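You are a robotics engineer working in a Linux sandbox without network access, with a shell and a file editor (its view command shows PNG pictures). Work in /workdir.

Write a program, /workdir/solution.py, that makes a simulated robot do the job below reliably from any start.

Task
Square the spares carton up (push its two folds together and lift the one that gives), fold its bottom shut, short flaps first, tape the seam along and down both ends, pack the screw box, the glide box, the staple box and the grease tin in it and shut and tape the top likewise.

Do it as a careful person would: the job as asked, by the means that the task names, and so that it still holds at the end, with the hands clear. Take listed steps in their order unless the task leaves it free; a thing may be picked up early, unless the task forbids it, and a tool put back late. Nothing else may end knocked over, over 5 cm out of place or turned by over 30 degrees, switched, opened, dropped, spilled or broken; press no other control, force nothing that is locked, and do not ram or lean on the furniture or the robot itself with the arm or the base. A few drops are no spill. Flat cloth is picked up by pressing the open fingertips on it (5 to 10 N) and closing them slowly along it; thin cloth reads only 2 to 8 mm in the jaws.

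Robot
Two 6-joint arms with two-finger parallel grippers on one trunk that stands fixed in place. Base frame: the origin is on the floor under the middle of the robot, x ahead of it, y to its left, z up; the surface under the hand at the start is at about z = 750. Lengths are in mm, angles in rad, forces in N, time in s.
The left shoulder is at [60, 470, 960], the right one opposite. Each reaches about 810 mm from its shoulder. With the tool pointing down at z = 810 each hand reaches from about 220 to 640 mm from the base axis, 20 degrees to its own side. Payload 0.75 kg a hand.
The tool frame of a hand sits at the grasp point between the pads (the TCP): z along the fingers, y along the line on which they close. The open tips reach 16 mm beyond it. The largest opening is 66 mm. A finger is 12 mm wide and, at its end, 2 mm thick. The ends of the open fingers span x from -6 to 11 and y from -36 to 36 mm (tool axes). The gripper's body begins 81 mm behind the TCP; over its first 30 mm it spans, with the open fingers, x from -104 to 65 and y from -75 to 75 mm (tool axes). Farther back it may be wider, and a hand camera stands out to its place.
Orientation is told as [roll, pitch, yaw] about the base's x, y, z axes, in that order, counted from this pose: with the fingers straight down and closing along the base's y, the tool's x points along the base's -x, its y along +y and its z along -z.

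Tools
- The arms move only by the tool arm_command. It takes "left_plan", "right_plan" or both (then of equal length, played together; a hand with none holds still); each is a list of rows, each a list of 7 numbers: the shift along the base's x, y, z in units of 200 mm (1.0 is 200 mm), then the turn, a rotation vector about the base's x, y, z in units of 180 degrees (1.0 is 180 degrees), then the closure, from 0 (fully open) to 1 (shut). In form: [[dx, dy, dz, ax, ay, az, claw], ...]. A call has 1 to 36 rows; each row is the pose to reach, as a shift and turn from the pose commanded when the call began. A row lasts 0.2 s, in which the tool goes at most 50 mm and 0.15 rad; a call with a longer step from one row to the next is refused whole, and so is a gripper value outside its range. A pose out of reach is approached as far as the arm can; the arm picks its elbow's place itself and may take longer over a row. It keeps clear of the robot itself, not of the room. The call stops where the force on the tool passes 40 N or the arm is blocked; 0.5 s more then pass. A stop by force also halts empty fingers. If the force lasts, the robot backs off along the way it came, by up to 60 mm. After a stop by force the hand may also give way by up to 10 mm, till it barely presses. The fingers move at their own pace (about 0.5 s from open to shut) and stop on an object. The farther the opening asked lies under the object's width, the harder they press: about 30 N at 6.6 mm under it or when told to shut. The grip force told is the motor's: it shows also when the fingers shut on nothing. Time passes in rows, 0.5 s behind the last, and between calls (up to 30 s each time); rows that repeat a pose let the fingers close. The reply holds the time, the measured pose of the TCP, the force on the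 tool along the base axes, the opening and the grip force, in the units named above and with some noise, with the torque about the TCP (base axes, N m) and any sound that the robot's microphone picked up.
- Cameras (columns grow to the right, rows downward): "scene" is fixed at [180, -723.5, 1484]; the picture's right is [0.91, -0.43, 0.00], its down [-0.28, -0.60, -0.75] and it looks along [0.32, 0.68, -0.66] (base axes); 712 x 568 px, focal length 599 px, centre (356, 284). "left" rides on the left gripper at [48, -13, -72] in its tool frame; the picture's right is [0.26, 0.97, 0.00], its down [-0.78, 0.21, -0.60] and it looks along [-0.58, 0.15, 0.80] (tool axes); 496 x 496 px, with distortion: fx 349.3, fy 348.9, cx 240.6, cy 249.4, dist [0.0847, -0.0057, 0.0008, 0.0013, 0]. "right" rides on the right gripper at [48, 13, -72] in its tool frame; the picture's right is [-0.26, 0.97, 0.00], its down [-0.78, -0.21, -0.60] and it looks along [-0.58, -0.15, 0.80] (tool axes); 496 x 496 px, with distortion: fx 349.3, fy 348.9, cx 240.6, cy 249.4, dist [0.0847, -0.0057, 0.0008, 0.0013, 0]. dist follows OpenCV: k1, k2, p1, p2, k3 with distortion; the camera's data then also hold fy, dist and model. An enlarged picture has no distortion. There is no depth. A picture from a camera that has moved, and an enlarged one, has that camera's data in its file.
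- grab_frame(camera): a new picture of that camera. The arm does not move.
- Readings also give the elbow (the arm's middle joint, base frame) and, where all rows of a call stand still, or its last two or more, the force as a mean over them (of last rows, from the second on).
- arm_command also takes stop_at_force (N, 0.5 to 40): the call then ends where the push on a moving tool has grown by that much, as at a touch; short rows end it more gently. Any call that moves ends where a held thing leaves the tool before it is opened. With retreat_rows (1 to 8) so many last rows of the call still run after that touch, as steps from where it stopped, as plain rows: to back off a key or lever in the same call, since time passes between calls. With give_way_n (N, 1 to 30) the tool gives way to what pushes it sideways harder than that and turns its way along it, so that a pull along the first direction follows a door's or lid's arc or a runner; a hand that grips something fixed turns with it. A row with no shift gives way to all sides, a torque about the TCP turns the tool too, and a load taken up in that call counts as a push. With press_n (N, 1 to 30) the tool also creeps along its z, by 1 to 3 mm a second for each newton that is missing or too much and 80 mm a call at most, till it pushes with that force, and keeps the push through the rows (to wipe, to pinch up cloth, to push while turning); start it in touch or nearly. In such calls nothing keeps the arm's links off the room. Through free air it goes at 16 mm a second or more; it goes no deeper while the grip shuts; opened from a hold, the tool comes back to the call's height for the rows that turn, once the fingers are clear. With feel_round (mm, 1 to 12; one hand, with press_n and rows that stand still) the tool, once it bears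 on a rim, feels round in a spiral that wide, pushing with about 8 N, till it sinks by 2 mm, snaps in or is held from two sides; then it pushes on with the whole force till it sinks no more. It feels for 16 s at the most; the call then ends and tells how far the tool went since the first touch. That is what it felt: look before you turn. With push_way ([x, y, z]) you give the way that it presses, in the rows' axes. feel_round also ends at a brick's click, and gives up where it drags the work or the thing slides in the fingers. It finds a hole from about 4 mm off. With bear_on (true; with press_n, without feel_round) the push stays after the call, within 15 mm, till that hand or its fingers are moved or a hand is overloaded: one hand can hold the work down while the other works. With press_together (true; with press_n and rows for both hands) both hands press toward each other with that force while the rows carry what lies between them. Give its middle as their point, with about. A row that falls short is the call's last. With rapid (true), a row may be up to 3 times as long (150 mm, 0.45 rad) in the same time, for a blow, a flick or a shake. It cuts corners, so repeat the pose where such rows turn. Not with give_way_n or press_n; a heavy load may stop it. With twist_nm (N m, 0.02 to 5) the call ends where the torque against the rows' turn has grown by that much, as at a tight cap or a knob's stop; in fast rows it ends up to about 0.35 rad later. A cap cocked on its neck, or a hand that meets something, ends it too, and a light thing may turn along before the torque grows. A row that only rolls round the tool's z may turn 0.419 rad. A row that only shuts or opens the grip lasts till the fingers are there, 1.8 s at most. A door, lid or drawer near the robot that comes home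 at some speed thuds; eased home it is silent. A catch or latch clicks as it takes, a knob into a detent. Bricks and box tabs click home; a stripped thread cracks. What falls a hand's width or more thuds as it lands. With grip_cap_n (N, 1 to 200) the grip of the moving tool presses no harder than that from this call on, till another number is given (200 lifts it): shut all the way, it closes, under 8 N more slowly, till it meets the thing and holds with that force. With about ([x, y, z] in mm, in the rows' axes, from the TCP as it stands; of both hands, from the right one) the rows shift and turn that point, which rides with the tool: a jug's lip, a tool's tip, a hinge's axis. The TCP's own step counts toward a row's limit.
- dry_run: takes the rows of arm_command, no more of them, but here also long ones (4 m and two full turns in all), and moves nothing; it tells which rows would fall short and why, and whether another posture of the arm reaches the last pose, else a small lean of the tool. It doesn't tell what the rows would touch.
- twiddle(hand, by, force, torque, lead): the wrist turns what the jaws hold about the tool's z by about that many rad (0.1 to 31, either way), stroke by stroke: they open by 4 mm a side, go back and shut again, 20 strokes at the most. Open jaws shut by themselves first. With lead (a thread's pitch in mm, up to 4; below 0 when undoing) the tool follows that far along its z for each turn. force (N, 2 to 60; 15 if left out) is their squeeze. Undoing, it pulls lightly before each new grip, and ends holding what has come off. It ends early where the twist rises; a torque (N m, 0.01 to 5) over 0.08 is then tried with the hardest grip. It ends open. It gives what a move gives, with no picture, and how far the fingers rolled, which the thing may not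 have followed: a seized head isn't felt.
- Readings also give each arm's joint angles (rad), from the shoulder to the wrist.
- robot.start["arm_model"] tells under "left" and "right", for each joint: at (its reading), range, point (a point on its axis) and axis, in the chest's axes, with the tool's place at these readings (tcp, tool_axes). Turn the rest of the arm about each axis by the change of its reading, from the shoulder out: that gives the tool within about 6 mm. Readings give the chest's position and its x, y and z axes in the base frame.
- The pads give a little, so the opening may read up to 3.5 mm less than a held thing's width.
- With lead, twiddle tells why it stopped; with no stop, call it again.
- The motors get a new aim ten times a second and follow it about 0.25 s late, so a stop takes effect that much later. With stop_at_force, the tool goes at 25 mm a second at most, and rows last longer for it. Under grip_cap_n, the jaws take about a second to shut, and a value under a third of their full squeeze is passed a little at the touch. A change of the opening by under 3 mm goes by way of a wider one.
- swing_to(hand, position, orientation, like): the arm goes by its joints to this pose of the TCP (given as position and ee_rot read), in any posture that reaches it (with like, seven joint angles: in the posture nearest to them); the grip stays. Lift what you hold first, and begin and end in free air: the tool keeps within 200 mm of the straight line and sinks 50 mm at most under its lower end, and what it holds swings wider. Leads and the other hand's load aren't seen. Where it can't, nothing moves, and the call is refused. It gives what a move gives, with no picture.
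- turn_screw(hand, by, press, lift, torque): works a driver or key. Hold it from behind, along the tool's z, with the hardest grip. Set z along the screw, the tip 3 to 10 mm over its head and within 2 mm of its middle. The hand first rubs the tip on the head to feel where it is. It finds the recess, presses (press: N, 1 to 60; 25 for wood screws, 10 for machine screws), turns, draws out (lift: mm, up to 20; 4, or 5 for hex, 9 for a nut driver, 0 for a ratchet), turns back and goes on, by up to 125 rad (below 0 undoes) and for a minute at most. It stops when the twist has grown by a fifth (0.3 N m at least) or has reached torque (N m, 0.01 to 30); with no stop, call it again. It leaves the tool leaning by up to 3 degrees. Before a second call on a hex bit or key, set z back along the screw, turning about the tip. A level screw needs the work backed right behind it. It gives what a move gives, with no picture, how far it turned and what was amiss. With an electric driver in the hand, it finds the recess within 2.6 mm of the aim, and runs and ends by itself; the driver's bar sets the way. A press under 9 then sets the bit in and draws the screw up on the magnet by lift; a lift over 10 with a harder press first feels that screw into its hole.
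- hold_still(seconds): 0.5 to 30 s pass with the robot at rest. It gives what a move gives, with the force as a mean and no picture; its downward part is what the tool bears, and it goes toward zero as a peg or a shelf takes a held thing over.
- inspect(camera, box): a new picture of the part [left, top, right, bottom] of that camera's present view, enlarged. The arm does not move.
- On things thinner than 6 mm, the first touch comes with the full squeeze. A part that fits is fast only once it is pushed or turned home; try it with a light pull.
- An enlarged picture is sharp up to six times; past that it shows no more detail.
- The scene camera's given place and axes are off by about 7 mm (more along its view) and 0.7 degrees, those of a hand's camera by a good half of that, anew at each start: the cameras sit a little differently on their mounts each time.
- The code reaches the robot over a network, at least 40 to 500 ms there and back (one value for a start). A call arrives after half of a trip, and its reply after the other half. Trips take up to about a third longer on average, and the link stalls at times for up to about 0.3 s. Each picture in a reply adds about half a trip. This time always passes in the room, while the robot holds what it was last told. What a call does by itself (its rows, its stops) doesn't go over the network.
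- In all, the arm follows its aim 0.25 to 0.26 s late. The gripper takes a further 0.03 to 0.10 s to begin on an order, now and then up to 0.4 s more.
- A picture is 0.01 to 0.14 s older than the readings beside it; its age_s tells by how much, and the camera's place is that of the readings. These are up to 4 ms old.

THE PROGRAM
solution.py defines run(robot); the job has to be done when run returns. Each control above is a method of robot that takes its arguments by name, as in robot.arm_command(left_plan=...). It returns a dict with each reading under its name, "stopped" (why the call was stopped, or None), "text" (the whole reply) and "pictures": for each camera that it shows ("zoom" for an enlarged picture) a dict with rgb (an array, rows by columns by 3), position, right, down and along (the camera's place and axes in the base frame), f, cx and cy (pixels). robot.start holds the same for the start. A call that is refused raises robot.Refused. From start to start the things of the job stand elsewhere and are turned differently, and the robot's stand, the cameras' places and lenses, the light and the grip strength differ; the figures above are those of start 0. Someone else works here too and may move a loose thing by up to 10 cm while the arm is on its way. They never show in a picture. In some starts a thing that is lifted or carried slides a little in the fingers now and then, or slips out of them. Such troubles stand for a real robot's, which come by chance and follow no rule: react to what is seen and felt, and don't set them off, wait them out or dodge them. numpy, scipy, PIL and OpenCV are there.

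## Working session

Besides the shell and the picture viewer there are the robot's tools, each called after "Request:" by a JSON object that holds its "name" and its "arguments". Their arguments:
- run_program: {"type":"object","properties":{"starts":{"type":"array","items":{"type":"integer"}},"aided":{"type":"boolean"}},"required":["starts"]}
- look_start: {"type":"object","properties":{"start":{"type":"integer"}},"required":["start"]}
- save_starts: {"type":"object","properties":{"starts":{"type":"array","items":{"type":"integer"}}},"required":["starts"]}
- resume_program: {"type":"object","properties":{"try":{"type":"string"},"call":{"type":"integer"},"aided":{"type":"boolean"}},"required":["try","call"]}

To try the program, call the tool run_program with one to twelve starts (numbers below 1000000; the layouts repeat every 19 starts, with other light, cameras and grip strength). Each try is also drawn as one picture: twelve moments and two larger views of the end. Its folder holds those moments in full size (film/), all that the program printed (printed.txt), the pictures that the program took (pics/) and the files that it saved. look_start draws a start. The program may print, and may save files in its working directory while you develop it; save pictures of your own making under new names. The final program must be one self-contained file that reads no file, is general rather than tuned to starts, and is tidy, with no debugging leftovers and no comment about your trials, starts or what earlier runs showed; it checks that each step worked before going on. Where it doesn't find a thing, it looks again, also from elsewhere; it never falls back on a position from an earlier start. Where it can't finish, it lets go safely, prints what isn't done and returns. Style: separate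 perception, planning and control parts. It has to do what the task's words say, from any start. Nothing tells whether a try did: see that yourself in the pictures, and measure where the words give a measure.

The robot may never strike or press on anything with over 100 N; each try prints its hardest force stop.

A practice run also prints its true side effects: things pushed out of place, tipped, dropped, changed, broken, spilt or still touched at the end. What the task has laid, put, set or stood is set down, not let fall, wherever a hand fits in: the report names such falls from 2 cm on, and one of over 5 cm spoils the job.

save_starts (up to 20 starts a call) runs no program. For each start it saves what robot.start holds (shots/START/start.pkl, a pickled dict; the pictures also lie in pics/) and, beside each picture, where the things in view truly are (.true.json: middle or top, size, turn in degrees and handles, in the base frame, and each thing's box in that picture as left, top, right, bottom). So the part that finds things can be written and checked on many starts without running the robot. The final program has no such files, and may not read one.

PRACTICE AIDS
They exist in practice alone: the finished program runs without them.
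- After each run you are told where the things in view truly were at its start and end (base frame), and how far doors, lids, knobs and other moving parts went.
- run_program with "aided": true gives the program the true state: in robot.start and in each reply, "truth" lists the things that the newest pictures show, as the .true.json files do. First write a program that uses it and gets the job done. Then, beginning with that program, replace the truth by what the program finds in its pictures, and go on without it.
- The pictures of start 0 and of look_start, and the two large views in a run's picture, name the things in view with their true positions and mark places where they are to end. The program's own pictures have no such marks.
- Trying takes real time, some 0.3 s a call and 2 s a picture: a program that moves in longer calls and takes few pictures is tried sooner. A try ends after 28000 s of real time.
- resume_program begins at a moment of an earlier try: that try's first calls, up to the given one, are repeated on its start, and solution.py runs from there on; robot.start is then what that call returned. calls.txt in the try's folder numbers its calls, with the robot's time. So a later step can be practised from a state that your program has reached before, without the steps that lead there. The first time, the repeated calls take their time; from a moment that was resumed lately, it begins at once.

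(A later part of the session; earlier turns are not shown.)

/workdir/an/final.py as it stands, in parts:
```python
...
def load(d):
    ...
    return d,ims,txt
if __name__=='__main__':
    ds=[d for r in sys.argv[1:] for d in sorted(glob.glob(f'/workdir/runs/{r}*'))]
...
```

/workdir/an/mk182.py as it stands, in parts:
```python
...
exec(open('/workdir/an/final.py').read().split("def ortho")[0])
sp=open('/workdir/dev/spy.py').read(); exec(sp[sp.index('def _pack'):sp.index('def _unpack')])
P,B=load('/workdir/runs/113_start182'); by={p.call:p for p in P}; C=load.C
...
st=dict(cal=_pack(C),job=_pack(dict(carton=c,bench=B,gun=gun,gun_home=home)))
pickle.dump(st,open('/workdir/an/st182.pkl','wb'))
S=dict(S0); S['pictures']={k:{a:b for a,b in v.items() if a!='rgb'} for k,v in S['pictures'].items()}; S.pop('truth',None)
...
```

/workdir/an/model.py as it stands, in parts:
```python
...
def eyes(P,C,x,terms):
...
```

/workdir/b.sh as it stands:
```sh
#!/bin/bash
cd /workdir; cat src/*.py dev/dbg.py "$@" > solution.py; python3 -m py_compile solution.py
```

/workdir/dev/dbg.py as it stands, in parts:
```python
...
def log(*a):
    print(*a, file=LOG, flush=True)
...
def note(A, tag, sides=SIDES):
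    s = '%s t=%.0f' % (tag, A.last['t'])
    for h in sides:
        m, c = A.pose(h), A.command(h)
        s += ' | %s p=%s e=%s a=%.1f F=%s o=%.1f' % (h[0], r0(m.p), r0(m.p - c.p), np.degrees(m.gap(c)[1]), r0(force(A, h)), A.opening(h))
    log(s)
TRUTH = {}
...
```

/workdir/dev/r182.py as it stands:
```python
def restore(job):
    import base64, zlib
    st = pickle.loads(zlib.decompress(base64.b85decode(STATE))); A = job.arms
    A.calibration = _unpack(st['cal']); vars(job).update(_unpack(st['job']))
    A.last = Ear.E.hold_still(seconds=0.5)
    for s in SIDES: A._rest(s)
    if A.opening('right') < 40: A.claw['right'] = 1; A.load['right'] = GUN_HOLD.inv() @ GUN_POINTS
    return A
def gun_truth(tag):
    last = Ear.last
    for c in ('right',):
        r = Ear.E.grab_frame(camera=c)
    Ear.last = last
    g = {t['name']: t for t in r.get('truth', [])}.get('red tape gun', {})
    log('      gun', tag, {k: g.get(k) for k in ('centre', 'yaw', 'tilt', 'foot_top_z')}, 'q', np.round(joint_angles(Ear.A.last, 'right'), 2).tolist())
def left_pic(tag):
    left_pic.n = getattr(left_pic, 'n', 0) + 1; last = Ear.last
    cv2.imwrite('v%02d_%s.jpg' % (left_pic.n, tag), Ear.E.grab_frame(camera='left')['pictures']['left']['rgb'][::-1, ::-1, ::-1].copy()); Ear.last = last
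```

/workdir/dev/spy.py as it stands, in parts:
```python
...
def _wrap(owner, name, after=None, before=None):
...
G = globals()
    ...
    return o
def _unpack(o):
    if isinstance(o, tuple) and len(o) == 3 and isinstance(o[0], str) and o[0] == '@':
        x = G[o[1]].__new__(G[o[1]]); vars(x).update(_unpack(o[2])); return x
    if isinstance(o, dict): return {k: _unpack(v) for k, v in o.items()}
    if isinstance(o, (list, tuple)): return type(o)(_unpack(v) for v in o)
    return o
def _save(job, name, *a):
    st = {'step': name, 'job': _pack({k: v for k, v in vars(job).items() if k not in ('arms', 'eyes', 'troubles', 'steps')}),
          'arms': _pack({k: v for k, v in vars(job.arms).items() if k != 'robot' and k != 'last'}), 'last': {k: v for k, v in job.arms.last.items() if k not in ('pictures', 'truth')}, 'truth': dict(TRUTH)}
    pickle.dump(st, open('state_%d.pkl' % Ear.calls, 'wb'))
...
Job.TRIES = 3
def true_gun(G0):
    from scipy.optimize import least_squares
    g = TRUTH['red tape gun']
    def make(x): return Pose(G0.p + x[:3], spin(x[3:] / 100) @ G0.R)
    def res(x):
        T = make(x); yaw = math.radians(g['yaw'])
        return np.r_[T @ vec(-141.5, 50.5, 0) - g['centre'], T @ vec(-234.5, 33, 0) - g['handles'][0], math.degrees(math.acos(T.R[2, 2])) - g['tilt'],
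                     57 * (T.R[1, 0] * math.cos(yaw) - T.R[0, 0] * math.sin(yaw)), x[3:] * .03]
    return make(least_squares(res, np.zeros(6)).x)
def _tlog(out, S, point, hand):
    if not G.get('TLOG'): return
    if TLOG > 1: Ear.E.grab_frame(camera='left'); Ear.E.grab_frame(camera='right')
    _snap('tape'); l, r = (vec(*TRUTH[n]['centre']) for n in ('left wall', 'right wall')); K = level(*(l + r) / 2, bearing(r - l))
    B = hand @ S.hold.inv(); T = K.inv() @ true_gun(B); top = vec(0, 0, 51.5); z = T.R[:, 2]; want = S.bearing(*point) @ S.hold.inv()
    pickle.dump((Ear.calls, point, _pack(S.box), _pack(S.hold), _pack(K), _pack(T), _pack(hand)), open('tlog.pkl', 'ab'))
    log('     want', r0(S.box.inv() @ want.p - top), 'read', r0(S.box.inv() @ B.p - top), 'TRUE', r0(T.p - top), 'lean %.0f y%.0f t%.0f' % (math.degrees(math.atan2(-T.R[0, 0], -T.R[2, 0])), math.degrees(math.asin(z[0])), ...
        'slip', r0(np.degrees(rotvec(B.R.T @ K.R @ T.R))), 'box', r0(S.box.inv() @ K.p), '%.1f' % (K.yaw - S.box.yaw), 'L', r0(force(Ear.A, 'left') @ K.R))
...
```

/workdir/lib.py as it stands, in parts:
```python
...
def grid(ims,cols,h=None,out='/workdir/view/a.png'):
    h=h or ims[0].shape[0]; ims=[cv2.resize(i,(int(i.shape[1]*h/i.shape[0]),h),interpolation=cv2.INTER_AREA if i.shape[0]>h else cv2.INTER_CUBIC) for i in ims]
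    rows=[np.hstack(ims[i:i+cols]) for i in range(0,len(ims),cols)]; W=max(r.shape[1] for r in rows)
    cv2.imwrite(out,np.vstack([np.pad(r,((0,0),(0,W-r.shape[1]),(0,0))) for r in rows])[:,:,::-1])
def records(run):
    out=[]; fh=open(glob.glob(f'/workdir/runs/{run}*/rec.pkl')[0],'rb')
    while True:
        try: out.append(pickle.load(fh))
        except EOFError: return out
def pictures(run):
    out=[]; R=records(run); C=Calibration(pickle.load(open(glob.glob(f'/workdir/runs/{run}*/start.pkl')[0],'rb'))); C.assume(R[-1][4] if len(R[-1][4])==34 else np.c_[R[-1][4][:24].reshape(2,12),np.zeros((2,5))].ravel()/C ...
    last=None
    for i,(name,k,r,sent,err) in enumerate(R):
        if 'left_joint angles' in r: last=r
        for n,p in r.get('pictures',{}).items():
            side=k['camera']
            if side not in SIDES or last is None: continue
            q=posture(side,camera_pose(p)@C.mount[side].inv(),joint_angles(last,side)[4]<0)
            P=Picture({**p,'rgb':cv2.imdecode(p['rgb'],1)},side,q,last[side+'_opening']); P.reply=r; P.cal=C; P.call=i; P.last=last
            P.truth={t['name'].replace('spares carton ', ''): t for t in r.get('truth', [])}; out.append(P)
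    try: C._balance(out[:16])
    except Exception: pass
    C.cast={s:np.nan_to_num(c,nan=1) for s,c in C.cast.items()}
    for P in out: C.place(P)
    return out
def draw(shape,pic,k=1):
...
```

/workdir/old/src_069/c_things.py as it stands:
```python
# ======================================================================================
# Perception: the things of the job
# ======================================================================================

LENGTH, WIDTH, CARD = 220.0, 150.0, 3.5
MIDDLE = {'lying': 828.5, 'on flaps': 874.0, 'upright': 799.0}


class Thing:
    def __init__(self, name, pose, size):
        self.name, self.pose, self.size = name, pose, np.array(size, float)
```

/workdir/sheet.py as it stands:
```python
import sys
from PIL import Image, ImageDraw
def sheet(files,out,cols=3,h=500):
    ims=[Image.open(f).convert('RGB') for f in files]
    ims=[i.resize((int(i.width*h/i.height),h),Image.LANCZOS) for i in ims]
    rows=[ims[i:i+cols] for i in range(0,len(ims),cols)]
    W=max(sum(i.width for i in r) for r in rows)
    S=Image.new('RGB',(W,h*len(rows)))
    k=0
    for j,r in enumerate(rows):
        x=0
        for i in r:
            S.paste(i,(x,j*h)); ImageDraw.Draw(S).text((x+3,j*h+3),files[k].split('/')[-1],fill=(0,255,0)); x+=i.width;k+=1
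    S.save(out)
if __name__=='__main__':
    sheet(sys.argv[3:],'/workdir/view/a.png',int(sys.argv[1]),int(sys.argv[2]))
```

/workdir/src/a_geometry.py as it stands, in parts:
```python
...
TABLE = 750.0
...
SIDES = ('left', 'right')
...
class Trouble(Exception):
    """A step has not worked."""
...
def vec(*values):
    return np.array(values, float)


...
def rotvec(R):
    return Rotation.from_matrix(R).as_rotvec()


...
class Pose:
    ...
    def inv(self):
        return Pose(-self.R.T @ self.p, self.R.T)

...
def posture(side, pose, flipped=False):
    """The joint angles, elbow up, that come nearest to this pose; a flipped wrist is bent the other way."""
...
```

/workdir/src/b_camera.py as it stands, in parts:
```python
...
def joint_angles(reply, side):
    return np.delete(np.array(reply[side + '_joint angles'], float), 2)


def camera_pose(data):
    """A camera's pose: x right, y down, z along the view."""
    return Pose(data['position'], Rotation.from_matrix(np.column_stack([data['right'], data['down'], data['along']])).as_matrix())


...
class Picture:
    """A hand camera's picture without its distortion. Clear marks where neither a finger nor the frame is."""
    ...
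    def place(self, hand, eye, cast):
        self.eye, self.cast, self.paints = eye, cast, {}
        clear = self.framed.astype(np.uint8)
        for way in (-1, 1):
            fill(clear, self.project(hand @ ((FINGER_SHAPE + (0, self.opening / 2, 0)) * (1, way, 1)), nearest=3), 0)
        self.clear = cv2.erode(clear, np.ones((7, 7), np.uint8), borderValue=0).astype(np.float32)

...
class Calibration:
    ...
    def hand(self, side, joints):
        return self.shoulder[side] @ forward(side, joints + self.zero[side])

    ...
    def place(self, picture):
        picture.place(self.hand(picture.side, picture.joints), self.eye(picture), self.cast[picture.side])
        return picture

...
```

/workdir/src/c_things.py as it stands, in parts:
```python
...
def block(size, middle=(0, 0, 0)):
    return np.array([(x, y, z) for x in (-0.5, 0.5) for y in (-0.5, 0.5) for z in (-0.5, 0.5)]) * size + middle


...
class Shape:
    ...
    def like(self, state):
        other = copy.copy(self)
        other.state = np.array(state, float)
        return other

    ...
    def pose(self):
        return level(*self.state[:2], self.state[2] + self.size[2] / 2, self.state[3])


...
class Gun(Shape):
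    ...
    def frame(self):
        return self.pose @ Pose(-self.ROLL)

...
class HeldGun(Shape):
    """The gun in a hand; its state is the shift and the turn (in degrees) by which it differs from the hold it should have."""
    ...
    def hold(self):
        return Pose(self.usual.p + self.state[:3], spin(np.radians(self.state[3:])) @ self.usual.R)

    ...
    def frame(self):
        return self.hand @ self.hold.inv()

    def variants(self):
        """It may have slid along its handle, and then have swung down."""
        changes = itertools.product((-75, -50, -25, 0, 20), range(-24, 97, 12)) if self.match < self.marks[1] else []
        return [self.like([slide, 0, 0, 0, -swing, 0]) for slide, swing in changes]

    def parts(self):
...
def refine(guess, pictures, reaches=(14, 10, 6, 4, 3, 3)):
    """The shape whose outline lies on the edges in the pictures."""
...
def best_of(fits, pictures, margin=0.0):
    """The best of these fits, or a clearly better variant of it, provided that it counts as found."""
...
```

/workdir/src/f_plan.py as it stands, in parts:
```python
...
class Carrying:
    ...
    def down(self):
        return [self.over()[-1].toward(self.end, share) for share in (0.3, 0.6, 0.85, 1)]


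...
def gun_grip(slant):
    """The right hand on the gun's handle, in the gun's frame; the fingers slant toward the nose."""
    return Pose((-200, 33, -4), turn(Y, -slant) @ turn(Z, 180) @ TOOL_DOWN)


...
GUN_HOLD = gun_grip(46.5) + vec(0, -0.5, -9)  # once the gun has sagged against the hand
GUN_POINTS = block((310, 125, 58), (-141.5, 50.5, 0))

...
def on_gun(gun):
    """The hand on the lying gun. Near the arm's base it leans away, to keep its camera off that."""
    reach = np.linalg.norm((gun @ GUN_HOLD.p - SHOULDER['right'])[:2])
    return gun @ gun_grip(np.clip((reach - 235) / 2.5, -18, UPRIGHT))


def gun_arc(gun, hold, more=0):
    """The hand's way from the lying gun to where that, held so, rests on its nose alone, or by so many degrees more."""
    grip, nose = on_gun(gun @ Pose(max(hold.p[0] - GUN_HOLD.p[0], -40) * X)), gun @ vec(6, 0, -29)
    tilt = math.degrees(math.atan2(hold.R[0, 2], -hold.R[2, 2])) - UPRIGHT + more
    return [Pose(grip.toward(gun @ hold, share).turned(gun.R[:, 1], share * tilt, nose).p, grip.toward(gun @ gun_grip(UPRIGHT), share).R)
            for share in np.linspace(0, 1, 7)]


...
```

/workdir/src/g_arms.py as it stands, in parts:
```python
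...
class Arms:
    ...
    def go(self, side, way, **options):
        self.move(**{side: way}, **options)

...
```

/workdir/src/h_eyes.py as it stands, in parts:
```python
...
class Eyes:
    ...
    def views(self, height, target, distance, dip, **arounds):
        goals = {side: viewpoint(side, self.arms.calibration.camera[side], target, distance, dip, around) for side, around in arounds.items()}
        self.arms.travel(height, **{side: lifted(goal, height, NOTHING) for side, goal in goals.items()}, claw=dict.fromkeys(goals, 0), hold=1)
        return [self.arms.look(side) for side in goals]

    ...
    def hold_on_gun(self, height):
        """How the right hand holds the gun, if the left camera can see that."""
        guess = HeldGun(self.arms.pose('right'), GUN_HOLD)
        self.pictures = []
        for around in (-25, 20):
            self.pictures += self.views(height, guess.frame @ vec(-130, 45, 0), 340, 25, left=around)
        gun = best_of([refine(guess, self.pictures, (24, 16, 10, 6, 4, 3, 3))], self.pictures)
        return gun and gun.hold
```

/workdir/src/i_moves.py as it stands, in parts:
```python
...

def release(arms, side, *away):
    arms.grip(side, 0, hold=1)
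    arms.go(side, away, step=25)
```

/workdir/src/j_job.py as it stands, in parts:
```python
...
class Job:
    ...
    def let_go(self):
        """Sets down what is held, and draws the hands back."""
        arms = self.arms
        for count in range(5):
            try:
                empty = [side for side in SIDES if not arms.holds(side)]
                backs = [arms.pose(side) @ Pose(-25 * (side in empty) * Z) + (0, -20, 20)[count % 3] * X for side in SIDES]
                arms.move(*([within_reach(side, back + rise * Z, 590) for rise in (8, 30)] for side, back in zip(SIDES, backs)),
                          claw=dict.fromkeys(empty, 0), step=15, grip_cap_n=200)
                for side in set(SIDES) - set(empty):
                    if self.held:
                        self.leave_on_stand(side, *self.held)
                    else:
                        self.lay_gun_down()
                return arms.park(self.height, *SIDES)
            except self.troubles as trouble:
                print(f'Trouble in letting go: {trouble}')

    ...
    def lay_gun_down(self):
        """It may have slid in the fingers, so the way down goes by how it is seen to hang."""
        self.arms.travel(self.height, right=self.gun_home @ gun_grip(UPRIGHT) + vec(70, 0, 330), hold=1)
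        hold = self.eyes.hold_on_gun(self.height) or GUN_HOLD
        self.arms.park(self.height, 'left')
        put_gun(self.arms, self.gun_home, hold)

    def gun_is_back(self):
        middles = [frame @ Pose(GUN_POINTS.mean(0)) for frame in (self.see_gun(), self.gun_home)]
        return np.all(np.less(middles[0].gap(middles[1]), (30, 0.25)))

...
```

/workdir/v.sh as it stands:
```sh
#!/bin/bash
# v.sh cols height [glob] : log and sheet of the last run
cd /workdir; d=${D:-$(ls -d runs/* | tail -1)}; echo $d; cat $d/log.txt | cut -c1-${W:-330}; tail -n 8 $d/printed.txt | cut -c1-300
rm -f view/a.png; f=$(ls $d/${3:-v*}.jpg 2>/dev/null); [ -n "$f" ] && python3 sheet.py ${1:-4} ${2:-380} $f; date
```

View /workdir/view/a.png

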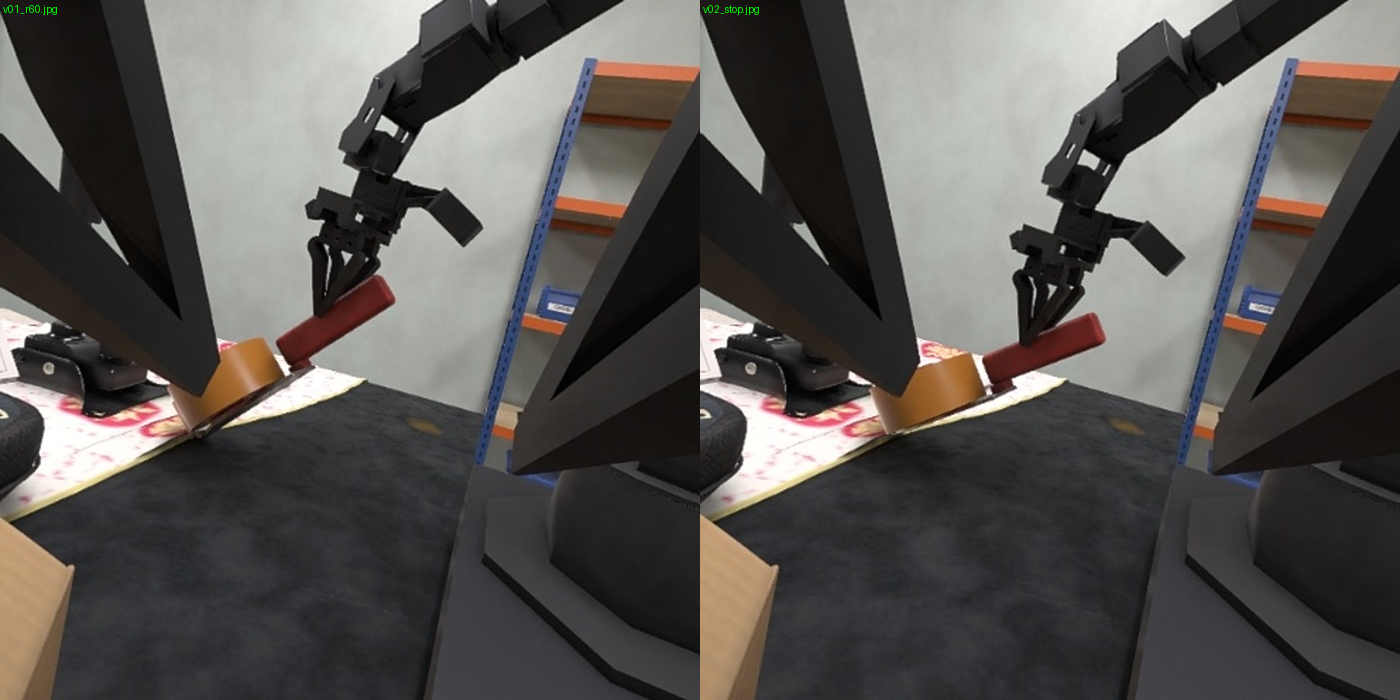

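```bash
cd /workdir && cp old/src_102/*.py /tmp/ 2>/dev/null; cat old/src_102/*.py > solution.py; grep -n "^def \|^class " src/b_camera.py src/c_things.py; sed -n 1,40p src/c_things.py; awk '/^class Outline/,/^def discover/' src/c_things.py
```

```text
src/b_camera.py:11:def read_pose(reply, side):
src/b_camera.py:16:def joint_angles(reply, side):
src/b_camera.py:20:def camera_pose(data):
src/b_camera.py:25:def sample(image, pixels):
src/b_camera.py:32:def fill(image, corners, value=1):
src/b_camera.py:36:def robust_step(slope, gaps, trust, scale, prior, offset, rounds=5):
src/b_camera.py:46:class Picture:
src/b_camera.py:96:class Calibration:
src/c_things.py:10:def block(size, middle=(0, 0, 0)):
src/c_things.py:14:def drum(radius, height, middle=(0, 0, 0)):
src/c_things.py:18:class Shape:
src/c_things.py:47:class Item(Shape):
src/c_things.py:71:class Carton(Shape):
src/c_things.py:141:class Gun(Shape):
src/c_things.py:164:class HeldGun(Shape):
src/c_things.py:194:class Outline:
src/c_things.py:250:def refine(guess, pictures, reaches=(14, 10, 6, 4, 3, 3)):
src/c_things.py:270:def search(guess, pictures, turns, reach=36):
src/c_things.py:288:def best_of(fits, pictures, margin=0.0):
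src/c_things.py:297:def recognise(guesses, pictures):
src/c_things.py:305:def discover(shape, pictures):
src/c_things.py:319:def short_flap_angle(carton, side, pictures):
src/c_things.py:330:def tape_cover(carton, pictures):
# ======================================================================================
# Perception: the shapes of the things, as convex parts of one colour each
# ======================================================================================

LENGTH, WIDTH, CARD = 220.0, 150.0, 3.5
ITEMS = {'glide box': ('green', (70, 52, 55)), 'screw box': ('blue', (75, 50, 35)),
         'staple box': ('yellow', (80, 45, 28)), 'grease tin': ('red', (52, 52, 40))}


def block(size, middle=(0, 0, 0)):
    return np.array([(x, y, z) for x in (-0.5, 0.5) for y in (-0.5, 0.5) for z in (-0.5, 0.5)]) * size + middle


def drum(radius, height, middle=(0, 0, 0)):
    return np.array([(radius * cos(a), radius * sin(a), z) for a in range(0, 360, 15) for z in (-height / 2, height / 2)]) + middle


class Shape:
    """A thing's state holds x, y, the height of what it rests on, its yaw, and what else may change about it.

    Spread tells how far each of these may be from what was guessed, and turns how it may stand if it has been moved.
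    Match is the share of its outline that was seen; it counts as found from the first mark on, and surely so from the second."""

    spread, turns, marks = vec(30, 30, 1.5, 15), range(-40, 41, 10), (0.55, 0.75)
    match = doubt = 0.0

    def __init__(self, *state):
        self.state = vec(*state)

    def like(self, state):
        other = copy.copy(self)
        other.state = np.array(state, float)
        return other

    def moved(self, pose):
        return self.like([*pose.p[:2], self.state[2], pose.yaw, *self.state[4:]])

    def variants(self):
        """What else it may look like in its place."""
        return []
class Outline:
    """Points on a shape's outline where a picture can show it, with the outward direction there."""

    def __init__(self, parts, picture, spacing=6.0):
        self.picture = picture
        covered, first, rows = np.zeros(picture.clear.shape, np.float32), 0, [np.zeros((0, 6))]
        for number, (_, corners) in enumerate(parts):
            pixels = picture.project(corners)
            if np.abs(pixels).max() < 3e3:
                fill(covered, pixels)
                ring = cv2.convexHull(pixels.astype(np.float32), returnPoints=False)[:, 0]
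                lengths = np.linalg.norm(pixels[np.roll(ring, -1)] - pixels[ring], axis=1)
                run = np.arange(spacing / 2, lengths.sum(), spacing)
                edge = np.searchsorted(np.cumsum(lengths), run)
                a, b, share = ring[edge], np.roll(ring, -1)[edge], 1 - (np.cumsum(lengths)[edge] - run) / lengths[edge]
                depths = (corners - picture.eye.p) @ picture.eye.R[:, 2]
                share = share * depths[a] / (share * depths[a] + (1 - share) * depths[b])
                rows.append(np.c_[a + first, b + first, share, unit(pixels[b] - pixels[a])[:, ::-1] * (1, -1), np.full(len(a), number)])
            first += len(corners)
        self.rows = np.concatenate(rows)
        pixels = picture.project(self.points(parts))
        self.rows = self.rows[(sample(covered, pixels + 2.5 * self.outward) < 0.3) & (sample(picture.clear, pixels) > 0.5)]
        self.colours = np.array([colour for colour, _ in parts])[self.rows[:, 5].astype(int)]

    @property
    def outward(self):
        return self.rows[:, 3:5]

    def points(self, parts):
        corners = np.concatenate([part for _, part in parts])
        a, b = corners[self.rows[:, 0].astype(int)], corners[self.rows[:, 1].astype(int)]
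        return a + (b - a) * self.rows[:, 2:3]

    def across(self, parts):
        """Where the points lie along their outward directions."""
        return np.sum(self.picture.project(self.points(parts), nearest=10) * self.outward, 1)

    def paint(self, pixels, kind=0):
        values = np.zeros(pixels.shape[:-1], np.float32)
        for colour in set(self.colours):
            values[self.colours == colour] = sample(self.picture.paint(colour)[kind], pixels[self.colours == colour])
        return values

    def edges(self, parts, reach):
        """How far outside each point its colour ends, in pixels, and how plainly."""
        steps, rows = np.arange(-reach - 4, reach + 5), np.arange(len(self.rows))
        pixels = self.picture.project(self.points(parts))[:, None] + steps[:, None] * self.outward[:, None]
        sure, amount, clear = self.paint(pixels), self.paint(pixels, 1), sample(self.picture.clear, pixels)
        drop = (np.maximum(sure[:, 1:-7], sure[:, 2:-6]) + sure[:, 3:-5]) / 2 - (sure[:, 6:-2] + sure[:, 7:-1] + sure[:, 8:]) / 3
        drop *= clear[:, 7:-1] * clear[:, 2:-6]
        best = np.argmax(drop - 0.3 * np.abs(steps[4:-4]) / reach, axis=1)
        near = best[:, None] + np.arange(1, 7)
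        fall = np.maximum(amount[rows[:, None], near] - amount[rows[:, None], near + 1], 0) ** 2 + 1e-6
        return np.sum(fall * (steps[near] + 0.5), 1) / fall.sum(1), np.clip(2 * drop[rows, best] - 0.4, 0, 1)


def refine(guess, pictures, reaches=(14, 10, 6, 4, 3, 3)):
    """The shape whose outline lies on the edges in the pictures."""
    shape, spread = guess, guess.spread
    unity = np.eye(len(spread))
    for reach in reaches:
        parts = shape.parts()
        outlines = [outline for outline in (Outline(parts, picture) for picture in pictures) if len(outline.rows) > 3]
        if not outlines:
            return guess
        gaps, plain = np.concatenate([outline.edges(parts, reach) for outline in outlines], axis=1)
        places = [np.concatenate([outline.across(moved) for outline in outlines])
                  for moved in [parts] + [shape.like(shape.state + 0.01 * spread * e).parts() for e in unity]]
        slope = (np.column_stack(places[1:]) - places[0][:, None]) / 0.01
        step, sureness = robust_step(slope, gaps, plain, 0.7 * reach, unity, (shape.state - guess.state) / spread)
        shape = shape.like(shape.state + step * spread)
    shape.match = np.sum(plain * (np.abs(gaps - slope @ step) < 2.2)) / (len(plain) + 3)
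    shape.doubt = np.linalg.norm((np.sqrt(np.diag(np.linalg.inv(sureness))) * spread)[:2])
    return shape


def search(guess, pictures, turns, reach=36):
    """The shape, shifted and turned, that has most of its colour inside its outline and least outside."""
    shifts = np.array([(x, y, 0) for x in range(-reach, reach + 1, 6) for y in range(-reach, reach + 1, 6)])
    best = (-np.inf, guess)
    for yaw in turns:
        shape = guess.like(guess.state + yaw * np.eye(len(guess.state))[3])
        parts, total, count = shape.parts(), 0, 10
        for outline in (Outline(parts, picture, 12.0) for picture in pictures):
            pixels = outline.picture.project(outline.points(parts)[:, None] + shifts)
            inner, outer = (outline.paint(pixels + k * outline.outward[:, None]) for k in (-3.0, 5.0))
            clear = sample(outline.picture.clear, pixels)
            total, count = total + np.sum(clear * (inner - outer), 0), count + clear.sum(0)
        score = total / count - 2e-4 * np.linalg.norm(shifts, axis=1)
        if score.max() > best[0]:
            best = (score.max(), shape.moved(shape.pose + shifts[score.argmax()]))
    return best[1]


def best_of(fits, pictures, margin=0.0):
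    """The best of these fits, or a clearly better variant of it, provided that it counts as found."""
    for _ in range(2 if fits else 0):
        best = max(fits, key=lambda fit: fit.match)
        fits += [fit for fit in (refine(variant, pictures) for variant in best.variants()) if fit.match > best.match + 0.07]
    found = [fit for fit in fits if fit.match > fit.marks[0] + margin and fit.doubt < 4]
    return max(found, key=lambda fit: fit.match, default=None)


def recognise(guesses, pictures):
    """The guess that the pictures bear out best: near its place, or else as far off as it may have been moved, or changed."""
    fits = [refine(search(guess, pictures, (0,) if len(guess.turns) == 1 else (0, -6, 6)), pictures) for guess in guesses]
    if max(fit.match for fit in fits) < guesses[0].marks[1]:
        fits += [refine(search(guess, pictures, guess.turns, 120), pictures) for guess in guesses]
    return best_of(fits, pictures)


def discover(shape, pictures):
```

```bash
cd /workdir && cat > an/h182.py <<'E'
from lib import *
sp=open('/workdir/dev/spy.py').read(); G=globals(); exec(sp[sp.index('def _unpack'):sp.index('def _save')]); exec(sp[sp.index('def true_gun'):sp.index('def _tlog')])
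C=_unpack(pickle.load(open('/workdir/an/st182.pkl','rb'))['cal'])
def pics(run):
    out=[]; last=None
    for i,(name,k,r,sent,err) in enumerate(records(run)):
        if 'left_joint angles' in r: last=r
        for n,p in r.get('pictures',{}).items():
            side=k['camera']
            if side not in SIDES: continue
            q=posture(side,camera_pose(p)@C.mount[side].inv(),joint_angles(last,side)[4]<0)
            P=C.place(Picture({**p,'rgb':cv2.imdecode(p['rgb'],1)},side,q,last[side+'_opening'])); P.call=i; P.hand_r=C.hand('right',joint_angles(last,'right'))
            P.truth={t['name']:t for t in r.get('truth',[])}; out.append(P)
    return out
def true_state(P,start=(-30,0,0,0,-20,0)):
    global TRUTH; TRUTH=P.truth
    g=HeldGun(P.hand_r,GUN_HOLD).like(start); T=true_gun(g.frame); H=T.inv()@P.hand_r
    return np.r_[H.p-GUN_HOLD.p,np.degrees(rotvec(H.R@GUN_HOLD.R.T))]
if __name__=='__main__':
    A=pics('114'); print([(p.call,p.side) for p in A])
    L=A[1:3]; s=true_state(A[0]); print('true',s)
    g=HeldGun(L[0].hand_r,GUN_HOLD); t=g.like(s); r=refine(t,L); print('from truth',r.state,r.match,r.doubt)
    print('dist',[np.linalg.norm(p.pose.p-t.frame@vec(-130,45,0)) for p in L] if hasattr(L[0],'pose') else '')
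    r0=records('114')[0][2]; hand=C.hand('right',joint_angles(r0,'right')); Q=[]
    for n in (586,588):
        f=f'/workdir/runs/113_start182/pics/{n}_left.png'; p=json.load(open(f[:-3]+'json')); q=posture('left',camera_pose(p)@C.mount['left'].inv())
        Q.append(C.place(Picture({**p,'rgb':cv2.imread(f)[:,:,::-1]},'left',q,66)))
    g2=HeldGun(hand,GUN_HOLD); b=best_of([refine(g2,Q,(24,16,10,6,4,3,3))],Q); print('above carton',b and (b.state,b.match,b.doubt)); r2=refine(g2.like(s),Q); print(r2.state,r2.match,r2.doubt)
    grid([draw(r,p) for p in L]+[draw(t,A[0])]+[draw(r2,p) for p in Q],3,520)
E
./py an/h182.py
```

```text
[(5, 'right'), (9, 'left'), (11, 'left'), (13, 'left'), (15, 'right'), (16, 'left'), (18, 'right'), (19, 'left')]
true [-34.31   2.6   36.73  -2.59 -20.07   1.13]
from truth [-36.66   2.54  29.05   1.3  -17.71   1.37] 0.7229536267671179 1.732708102019473
dist 
above carton None
[-39.64   3.37  31.69  -1.19 -20.83  -0.23] 0.5772929052418133 0.8171769739479597
```

View /workdir/view/a.png

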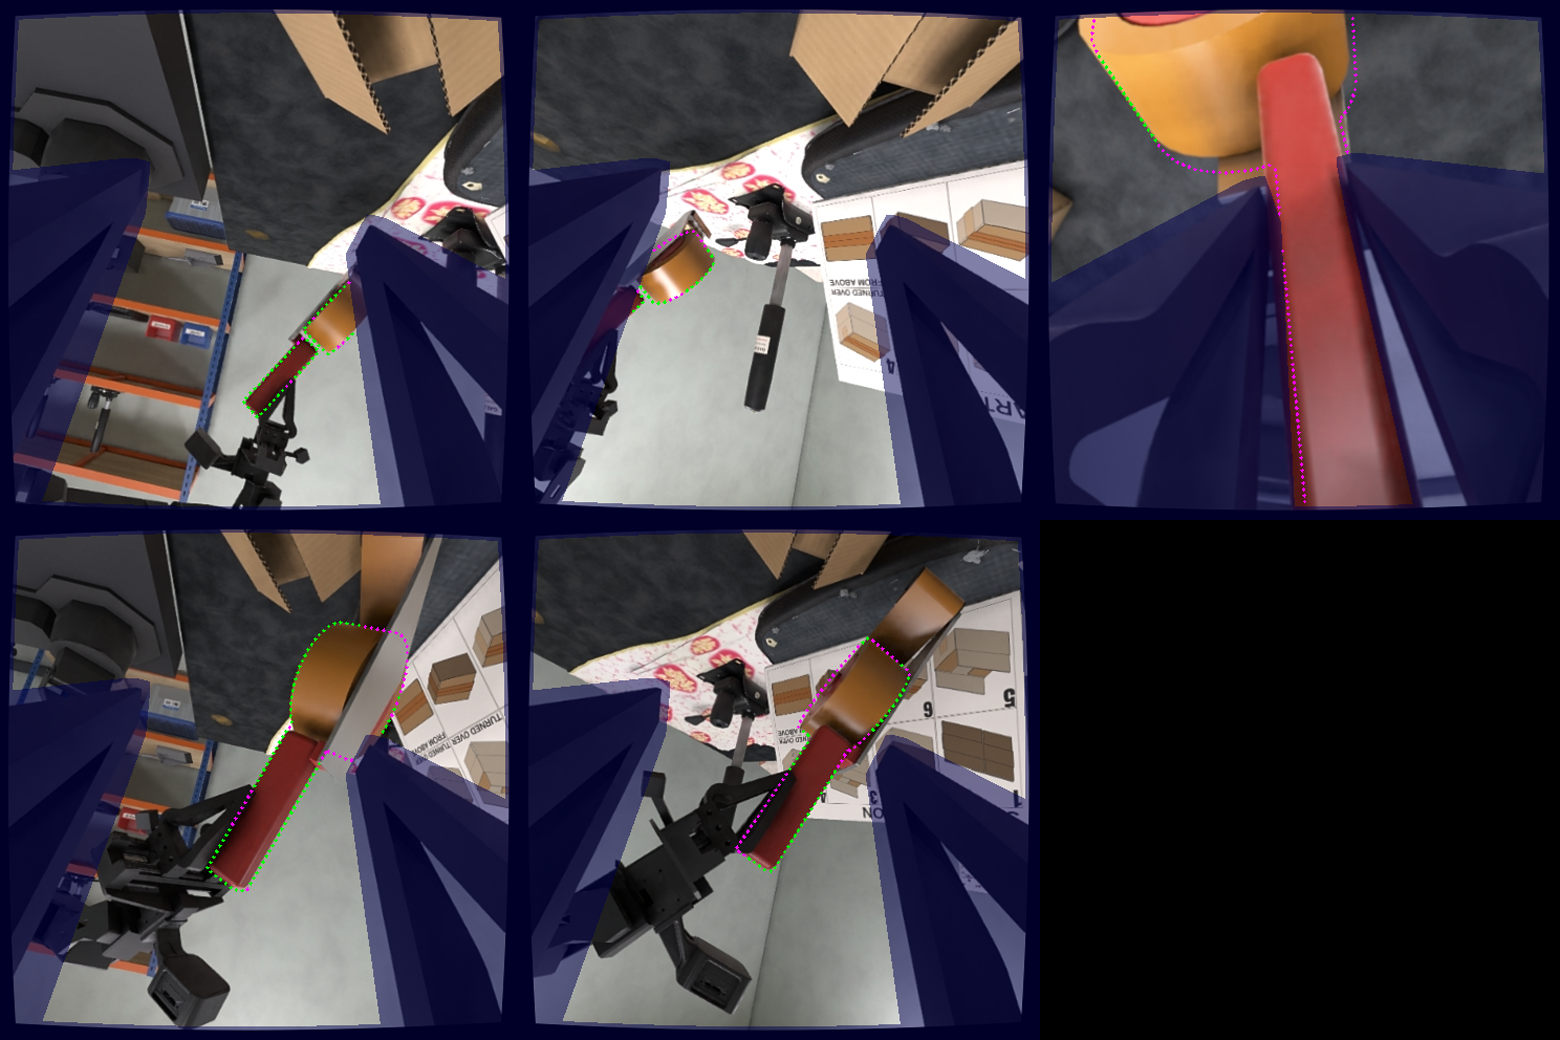

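```bash
cd /workdir && cat ed.py && python3 - <<'E'
import sys; sys.path.insert(0,'/workdir')
def sub(f,a,b):
    s=open('src/'+f).read(); assert s.count(a)==1,(f,a,s.count(a)); open('src/'+f,'w').write(s.replace(a,b))
sub('c_things.py','''        """It may have slid along its handle, and then have swung down."""
        changes = itertools.product((-75, -50, -25, 0, 20), range(-24, 97, 12)) if self.match < self.marks[1] else []
        return [self.like([slide, 0, 0, 0, -swing, 0]) for slide, swing in changes]
''','''        """It may have slid along its handle or sunk toward the fingertips, and then have swung down."""
        changes = itertools.product((-75, -50, -25, 0, 20), (0, 16, 32), range(-36, 97, 12)) if self.match < self.marks[1] else []
        return [self.like([slide, 0, sink, 0, -swing, 0]) for slide, sink, swing in changes]
''')
E
cat > an/h182b.py <<'E'
exec(open('/workdir/an/h182.py').read().split("if __name__")[0])
A=pics('114'); L=A[1:3]
def get(ns):
    Q=[]
    for n in ns:
        f=f'/workdir/runs/113_start182/pics/{n}_left.png'; p=json.load(open(f[:-3]+'json')); q=posture('left',camera_pose(p)@C.mount['left'].inv())
        Q.append(C.place(Picture({**p,'rgb':cv2.imread(f)[:,:,::-1]},'left',q,66)))
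    return Q
h0=C.hand('right',joint_angles(records('114')[0][2],'right')); ims=[]
for hand,Q in [(L[0].hand_r,L),(h0,get((586,588)))]+[(L[0].hand_r,get(n)) for n in ((607,609),(621,623),(634,636),(648,650),(714,716))]:
    t=time.time(); g=HeldGun(hand,GUN_HOLD); b=best_of([refine(g,Q,(24,16,10,6,4,3,3))],Q); print(b and (b.state,round(b.match,2),round(b.doubt,1)),round(time.time()-t,1),'s')
E
./py an/h182b.py
```

```text
import re
def sub(f, a, b, n=1):
    s = open('/workdir/src/' + f).read()
    assert s.count(a) >= 1, (f, a)
    assert n == 0 or s.count(a) == n, (f, a, s.count(a))
    open('/workdir/src/' + f, 'w').write(s.replace(a, b))
(array([-36.13,  -0.03,  29.  ,   2.55, -17.7 ,   0.27]), np.float64(0.71), np.float64(1.7)) 10.0 s
(array([-39.4 ,   2.47,  31.76,  -0.81, -20.73,   0.  ]), np.float64(0.58), np.float64(0.8)) 6.0 s
(array([-34.03,   0.14,  30.3 ,   1.8 ,  -8.48,   1.11]), np.float64(0.74), np.float64(1.7)) 4.9 s
(array([-28.25,   0.2 ,  30.35,   2.18,  -4.83,   0.81]), np.float64(0.71), np.float64(1.7)) 4.6 s
(array([-20.16,   0.25,  31.5 ,   1.88,  -2.63,   1.46]), np.float64(0.73), np.float64(1.8)) 4.9 s
(array([-19.04,   0.2 ,  30.31,   1.87,  -1.58,   1.22]), np.float64(0.75), np.float64(1.7)) 4.9 s
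(array([-4.38,  0.23,  0.44,  0.52, -1.27,  1.04]), np.float64(0.67), np.float64(1.7)) 0.1 s
```

```bash
cd /workdir && python3 - <<'E'
from ed import sub
sub('f_plan.py','''GUN_POINTS = block(''','''SLACK_HOLD = gun_grip(66) + vec(-35, -0.5, 16)  # as low as it hangs when it has slid in the fingers
GUN_POINTS = block(''')
sub('f_plan.py','''    grip, nose = on_gun(gun @ Pose(max(hold.p[0] - GUN_HOLD.p[0], -40) * X)), gun @ vec(6, 0, -29)
''','''    slid = np.clip(hold.p - GUN_HOLD.p - 4 * Z, (-40, 0, 0), (40, 0, 24))
    grip, nose = on_gun(gun @ Pose(slid)), gun @ vec(6, 0, -29)
''')
sub('j_job.py','self.eyes.hold_on_gun(self.height) or GUN_HOLD','self.eyes.hold_on_gun(self.height) or SLACK_HOLD')
E
cat > dev/w182.py <<'E'
SNAP = False
def _w2(out, arms, *a, **k):
    f = _sys._getframe(); names = []
    while f: names.append(f.f_code.co_name); f = f.f_back
    if 'put_gun' in names or 'put_down_here' in names: note(arms, '   p', ['right']); gun_truth('')
_wrap(Arms, 'move', _w2)
def main(job):
    A = restore(job); note(A, 'start')
    if 'prepare' in G: prepare(job)
    job.let_go(); log('back', job.gun_is_back())
E
./b.sh dev/spy.py dev/st182.py dev/r182.py dev/w182.py
```

```text
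(no output)
```

Request:
{"name": "resume_program", "arguments": {"try": "113_start182", "call": 536, "aided": true}}

```text
start 182: the program ran to its end; ended at 1152 s after 32 calls; force stops 0; side effects: none; picture: runs/115_start182/film.png
truly, at the start (base frame, mm): spares carton middle [370.0, -106.0, 752.0], turned -92.0 degrees; screw box middle [384.0, 136.0, 771.0], turned 96.0 degrees; spares carton inside top [328.0, -105.0, 828.0], turned -92.0 degrees; glide box middle [270.0, 216.0, 781.0], turned 96.0 degrees; staple box middle [372.0, 227.0, 768.0], turned 96.0 degrees; grease tin middle [280.0, 125.0, 774.0], turned 96.0 degrees; picking tray middle [327.0, 176.0, 757.0], turned 96.0 degrees; spares carton left bottom flap middle [289.0, -69.0, 758.0], turned to 0.0 degrees (shut 90.0, open 0.0); spares carton front bottom flap middle [284.0, -104.0, 752.0], turned to 0.0 degrees (shut 90.0, open 0.0); spares carton left wall middle [371.0, -71.0, 758.0], turned to 2.0 degrees (shut 90.0, open 0.0); screw middle [536.0, -26.0, 821.0], turned -90.0 degrees; spares carton back bottom flap middle [280.0, -253.0, 761.0], turned to 0.0 degrees (shut 90.0, open 0.0); spares carton back wall middle [366.0, -256.0, 761.0], turned to 178.0 degrees (shut 90.0, open 0.0); spares carton left top flap middle [454.0, -73.0, 758.0], turned to 0.0 degrees (shut 90.0, open 0.0); spares carton right bottom flap middle [282.0, -289.0, 754.0], turned to -0.0 degrees (shut 90.0, open 0.0); spares carton front top flap middle [457.0, -109.0, 752.0], turned to 0.0 degrees (shut 90.0, open 0.0)
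truly, at the end (base frame, mm): spares carton middle [389.0, -104.0, 800.0], turned -55.0 degrees; staple box middle [291.0, -94.0, 826.0], turned 35.0 degrees; red tape gun middle [351.0, -585.0, 779.0], turned -1.0 degrees; spares carton right top flap middle [369.0, -212.0, 844.0], turned to 90.1 degrees (shut 90.0, open 0.0); spares carton right wall middle [392.0, -242.0, 800.0], turned to 87.5 degrees (shut 90.0, open 0.0); spares carton back top flap middle [290.0, -180.0, 873.0], turned to 48.9 degrees (shut 90.0, open 0.0); spares carton back wall middle [267.0, -197.0, 800.0], turned to 92.5 degrees (shut 90.0, open 0.0); tension knob middle [664.0, -689.0, 846.0], turned to 720.0 degrees (shut 0.0, open 2160.0); spares carton right bottom flap middle [369.0, -212.0, 755.0], turned to 89.7 degrees (shut 90.0, open 0.0)
truly, parts that move: spares carton left bottom flap turns from 90 (shut) to 0 (open) degrees: 0 at the start, 0 to 89.7 on the way, 89.7 at the end; spares carton front bottom flap turns from 90 (shut) to 0 (open) degrees: 0 at the start, 0 to 90 on the way, 90 at the end; spares carton left wall turns from 90 (shut) to 0 (open) degrees: 2 at the start, 2 to 2 on the way, 2 at the end; spares carton back bottom flap turns from 90 (shut) to 0 (open) degrees: 0 at the start, 0 to 0 on the way, 0 at the end; spares carton back wall turns from 90 (shut) to 0 (open) degrees: 178 at the start, 92.5 to 178 on the way, 92.5 at the end; spares carton left top flap turns from 90 (shut) to 0 (open) degrees: 0 at the start, 0 to 88.6 on the way, 88.6 at the end; spares carton right bottom flap turns from 90 (shut) to 0 (open) degrees: -0 at the start, -0 to 89.7 on the way, 89.7 at the end; spares carton front top flap turns from 90 (shut) to 0 (open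) degrees: 0 at the start, 0 to 48.4 on the way, 48.4 at the end
```

```bash
cd /workdir && W=200 ./v.sh
```

```text
runs/115_start182
start t=1088 | l p=219,-42,1200 e=0,0,0 a=0.0 F=3,-18,11 o=66.1 | r p=372,-184,1154 e=0,0,0 a=0.0 F=3,3,-4 o=21.6
    hold [-37.9, 0.0, 29.0, 2.3, -17.6, -0.0] m=0.70 d=1.7 first m=0.00 n=52 o=21.6 t=1110 c=12
      true [-34.8, 2.7, 36.2] [-2.2, -20.0, 0.7]
   p t=1122 | r p=412,-599,1034 e=-2,1,-4 a=0.8 F=-1,0,-1 o=21.6
      gun  {'centre': [440.0, -583.0, 941.0], 'yaw': 0.0, 'tilt': 59, 'foot_top_z': [794.0, 1089.0]} q [-0.4, -0.02, 1.7, 0.09, 1.38, 2.78]
   p t=1123 | r p=412,-599,992 e=-4,1,-3 a=1.1 F=0,0,0 o=21.6
      gun  {'centre': [440.0, -584.0, 899.0], 'yaw': -1.0, 'tilt': 59, 'foot_top_z': [752.0, 1046.0]} q [-0.4, 0.0, 1.81, 0.09, 1.24, 2.77]
   p t=1124 | r p=412,-599,983 e=-2,1,5 a=0.4 F=-2,1,16 o=21.6
      gun  {'centre': [439.0, -584.0, 891.0], 'yaw': -1.0, 'tilt': 60, 'foot_top_z': [743.0, 1039.0]} q [-0.4, 0.0, 1.84, 0.09, 1.2, 2.76]
   p t=1126 | r p=413,-600,983 e=-2,1,5 a=0.3 F=-5,2,15 o=21.8
      gun  {'centre': [439.0, -584.0, 891.0], 'yaw': -1.0, 'tilt': 60, 'foot_top_z': [743.0, 1039.0]} q [-0.4, 0.0, 1.84, 0.09, 1.2, 2.76]
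   p t=1132 | r p=268,-600,801 e=-1,-1,1 a=0.6 F=-2,-1,14 o=21.8
      gun  {'centre': [349.0, -585.0, 782.0], 'yaw': -1.0, 'tilt': 5, 'foot_top_z': [740.0, 824.0]} q [-0.61, 0.06, 2.54, 0.14, 0.51, 2.49]
   p t=1134 | r p=268,-600,800 e=-1,-1,0 a=0.4 F=1,-1,5 o=45.8
      gun  {'centre': [351.0, -585.0, 779.0], 'yaw': -1.0, 'tilt': 0, 'foot_top_z': [750.0, 808.0]} q [-0.61, 0.07, 2.54, 0.14, 0.5, 2.48]
   p t=1135 | r p=268,-600,899 e=-1,0,-1 a=0.5 F=0,0,-6 o=65.9
      gun  {'centre': [351.0, -585.0, 779.0], 'yaw': -1.0, 'tilt': 0, 'foot_top_z': [750.0, 808.0]} q [-0.61, -0.25, 2.42, 0.09, 0.93, 2.55]
    put_gun done   t=1135 c=27
    see tape gun [395,-575,751,-1,-1] m=0.86 d=0.8 | true 387,-576,779 yaw -1.0 t=1152 c=32
back True
END t=1152 c=32
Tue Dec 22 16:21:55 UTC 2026
```

```bash
cd /workdir && python3 - <<'E'
from ed import sub
sub('h_eyes.py','''        for around in (-25, 20):
            self.pictures += self.views(height, guess.frame @ vec(-130, 45, 0), 340, 25, left=around)
        gun = best_of([refine(guess, self.pictures, (24, 16, 10, 6, 4, 3, 3))], self.pictures)
        return gun and gun.hold
''','''        for arounds in ((-25, 20), (0,)):
            for around in arounds:
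                self.pictures += self.views(height, guess.frame @ vec(-130, 45, 0), 340, 25, left=around)
            gun = best_of([refine(guess, self.pictures, (24, 16, 10, 6, 4, 3, 3))], self.pictures)
            if gun:
                return gun.hold
        return None
''')
sub('i_moves.py','''def release(arms, side, *away):
    arms.grip(side, 0, hold=1)
    arms.go(side, away, step=25)
''','''def release(arms, side, *away):
    arms.grip(side, 0, hold=1)
    arms.go(side, away, step=25)


def put_down_here(arms, side):
    """Lowers the load by feel onto whatever is under it, and lets go."""
    hand = arms.pose(side)
    with contextlib.suppress(Trouble):  # the touch ends the move
        arms.go(side, hand + (TABLE - hand.p[2]) * Z, step=10, stop_at_force=22, give_way_n=3)
    release(arms, side, arms.pose(side) + 70 * Z)
''')
sub('j_job.py','''        """Sets down what is held, and draws the hands back."""''','''        """Sets down what is held, in its place or at last on the spot, and draws the hands back."""''')
sub('j_job.py','''                    if self.held:
                        self.leave_on_stand''','''                    if count >= 3:
                        put_down_here(arms, side)
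                    elif self.held:
                        self.leave_on_stand''')
E
cat > /tmp/p.py <<'E'
def prepare(job):
    def fail(arms, gun, hold): raise Trouble('injected')
    G['put_gun'] = fail
    job.eyes.hold_on_gun = lambda h: None
def _stopnote(arms, side, *a): note(arms, '   before release', [side]); gun_truth('')
_wrap(G, 'release', before=_stopnote)
E
./b.sh dev/spy.py dev/st182.py dev/r182.py dev/w182.py /tmp/p.py
```

```text
(no output)
```

Request:
{"name": "resume_program", "arguments": {"try": "113_start182", "call": 536, "aided": true}}

```text
start 182: the program ran to its end; ended at 1210 s after 53 calls; force stops 0; side effects: none; picture: runs/116_start182/film.png
truly, at the start (base frame, mm): spares carton middle [370.0, -106.0, 752.0], turned -92.0 degrees; screw box middle [384.0, 136.0, 771.0], turned 96.0 degrees; spares carton inside top [328.0, -105.0, 828.0], turned -92.0 degrees; glide box middle [270.0, 216.0, 781.0], turned 96.0 degrees; staple box middle [372.0, 227.0, 768.0], turned 96.0 degrees; grease tin middle [280.0, 125.0, 774.0], turned 96.0 degrees; picking tray middle [327.0, 176.0, 757.0], turned 96.0 degrees; spares carton left bottom flap middle [289.0, -69.0, 758.0], turned to 0.0 degrees (shut 90.0, open 0.0); spares carton front bottom flap middle [284.0, -104.0, 752.0], turned to 0.0 degrees (shut 90.0, open 0.0); spares carton left wall middle [371.0, -71.0, 758.0], turned to 2.0 degrees (shut 90.0, open 0.0); screw middle [536.0, -26.0, 821.0], turned -90.0 degrees; spares carton back bottom flap middle [280.0, -253.0, 761.0], turned to 0.0 degrees (shut 90.0, open 0.0); spares carton back wall middle [366.0, -256.0, 761.0], turned to 178.0 degrees (shut 90.0, open 0.0); spares carton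 left top flap middle [454.0, -73.0, 758.0], turned to 0.0 degrees (shut 90.0, open 0.0); spares carton right bottom flap middle [282.0, -289.0, 754.0], turned to -0.0 degrees (shut 90.0, open 0.0); spares carton front top flap middle [457.0, -109.0, 752.0], turned to 0.0 degrees (shut 90.0, open 0.0)
truly, at the end (base frame, mm): spares carton middle [389.0, -104.0, 800.0], turned -55.0 degrees; spares carton back top flap middle [290.0, -180.0, 873.0], turned to 48.9 degrees (shut 90.0, open 0.0); spares carton right top flap middle [369.0, -212.0, 844.0], turned to 90.1 degrees (shut 90.0, open 0.0); spares carton back wall middle [267.0, -197.0, 800.0], turned to 92.5 degrees (shut 90.0, open 0.0); spares carton front top flap middle [366.0, -120.0, 873.0], turned to 48.4 degrees (shut 90.0, open 0.0); spares carton right wall middle [392.0, -242.0, 800.0], turned to 87.5 degrees (shut 90.0, open 0.0); spares carton left top flap middle [287.0, -89.0, 845.0], turned to 88.6 degrees (shut 90.0, open 0.0); red tape gun middle [333.0, -510.0, 799.0], turned -41.0 degrees; spares carton right bottom flap middle [369.0, -212.0, 755.0], turned to 89.7 degrees (shut 90.0, open 0.0); spares carton left wall middle [264.0, -59.0, 800.0], turned to 87.5 degrees (shut 90.0, open 0.0); spares carton front bottom flap middle [358.0, -126.0, 752.0], turned to 90.0 degrees (shut 90.0, open 0.0); spares carton left bottom flap middle [287.0, -89.0, 755.0], turned to 89.7 degrees (shut 90.0, open 0.0); carton leaflet middle [670.0, -260.0, 963.0], turned -90.0 degrees
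truly, parts that move: spares carton left bottom flap turns from 90 (shut) to 0 (open) degrees: 0 at the start, 0 to 89.7 on the way, 89.7 at the end; spares carton front bottom flap turns from 90 (shut) to 0 (open) degrees: 0 at the start, 0 to 90 on the way, 90 at the end; spares carton left wall turns from 90 (shut) to 0 (open) degrees: 2 at the start, 2 to 87.5 on the way, 87.5 at the end; spares carton back bottom flap turns from 90 (shut) to 0 (open) degrees: 0 at the start, 0 to 90 on the way, 90 at the end; spares carton back wall turns from 90 (shut) to 0 (open) degrees: 178 at the start, 92.5 to 178 on the way, 92.5 at the end; spares carton left top flap turns from 90 (shut) to 0 (open) degrees: 0 at the start, 0 to 88.6 on the way, 88.6 at the end; spares carton right bottom flap turns from 90 (shut) to 0 (open) degrees: -0 at the start, -0 to 89.7 on the way, 89.7 at the end; spares carton front top flap turns from 90 (shut) to 0 (open) degrees: 0 at the start, 0 to 48.4 on the way, 48.4 at the end
Trouble in letting go: injected
Trouble in letting go: injected
Trouble in letting go: injected
```

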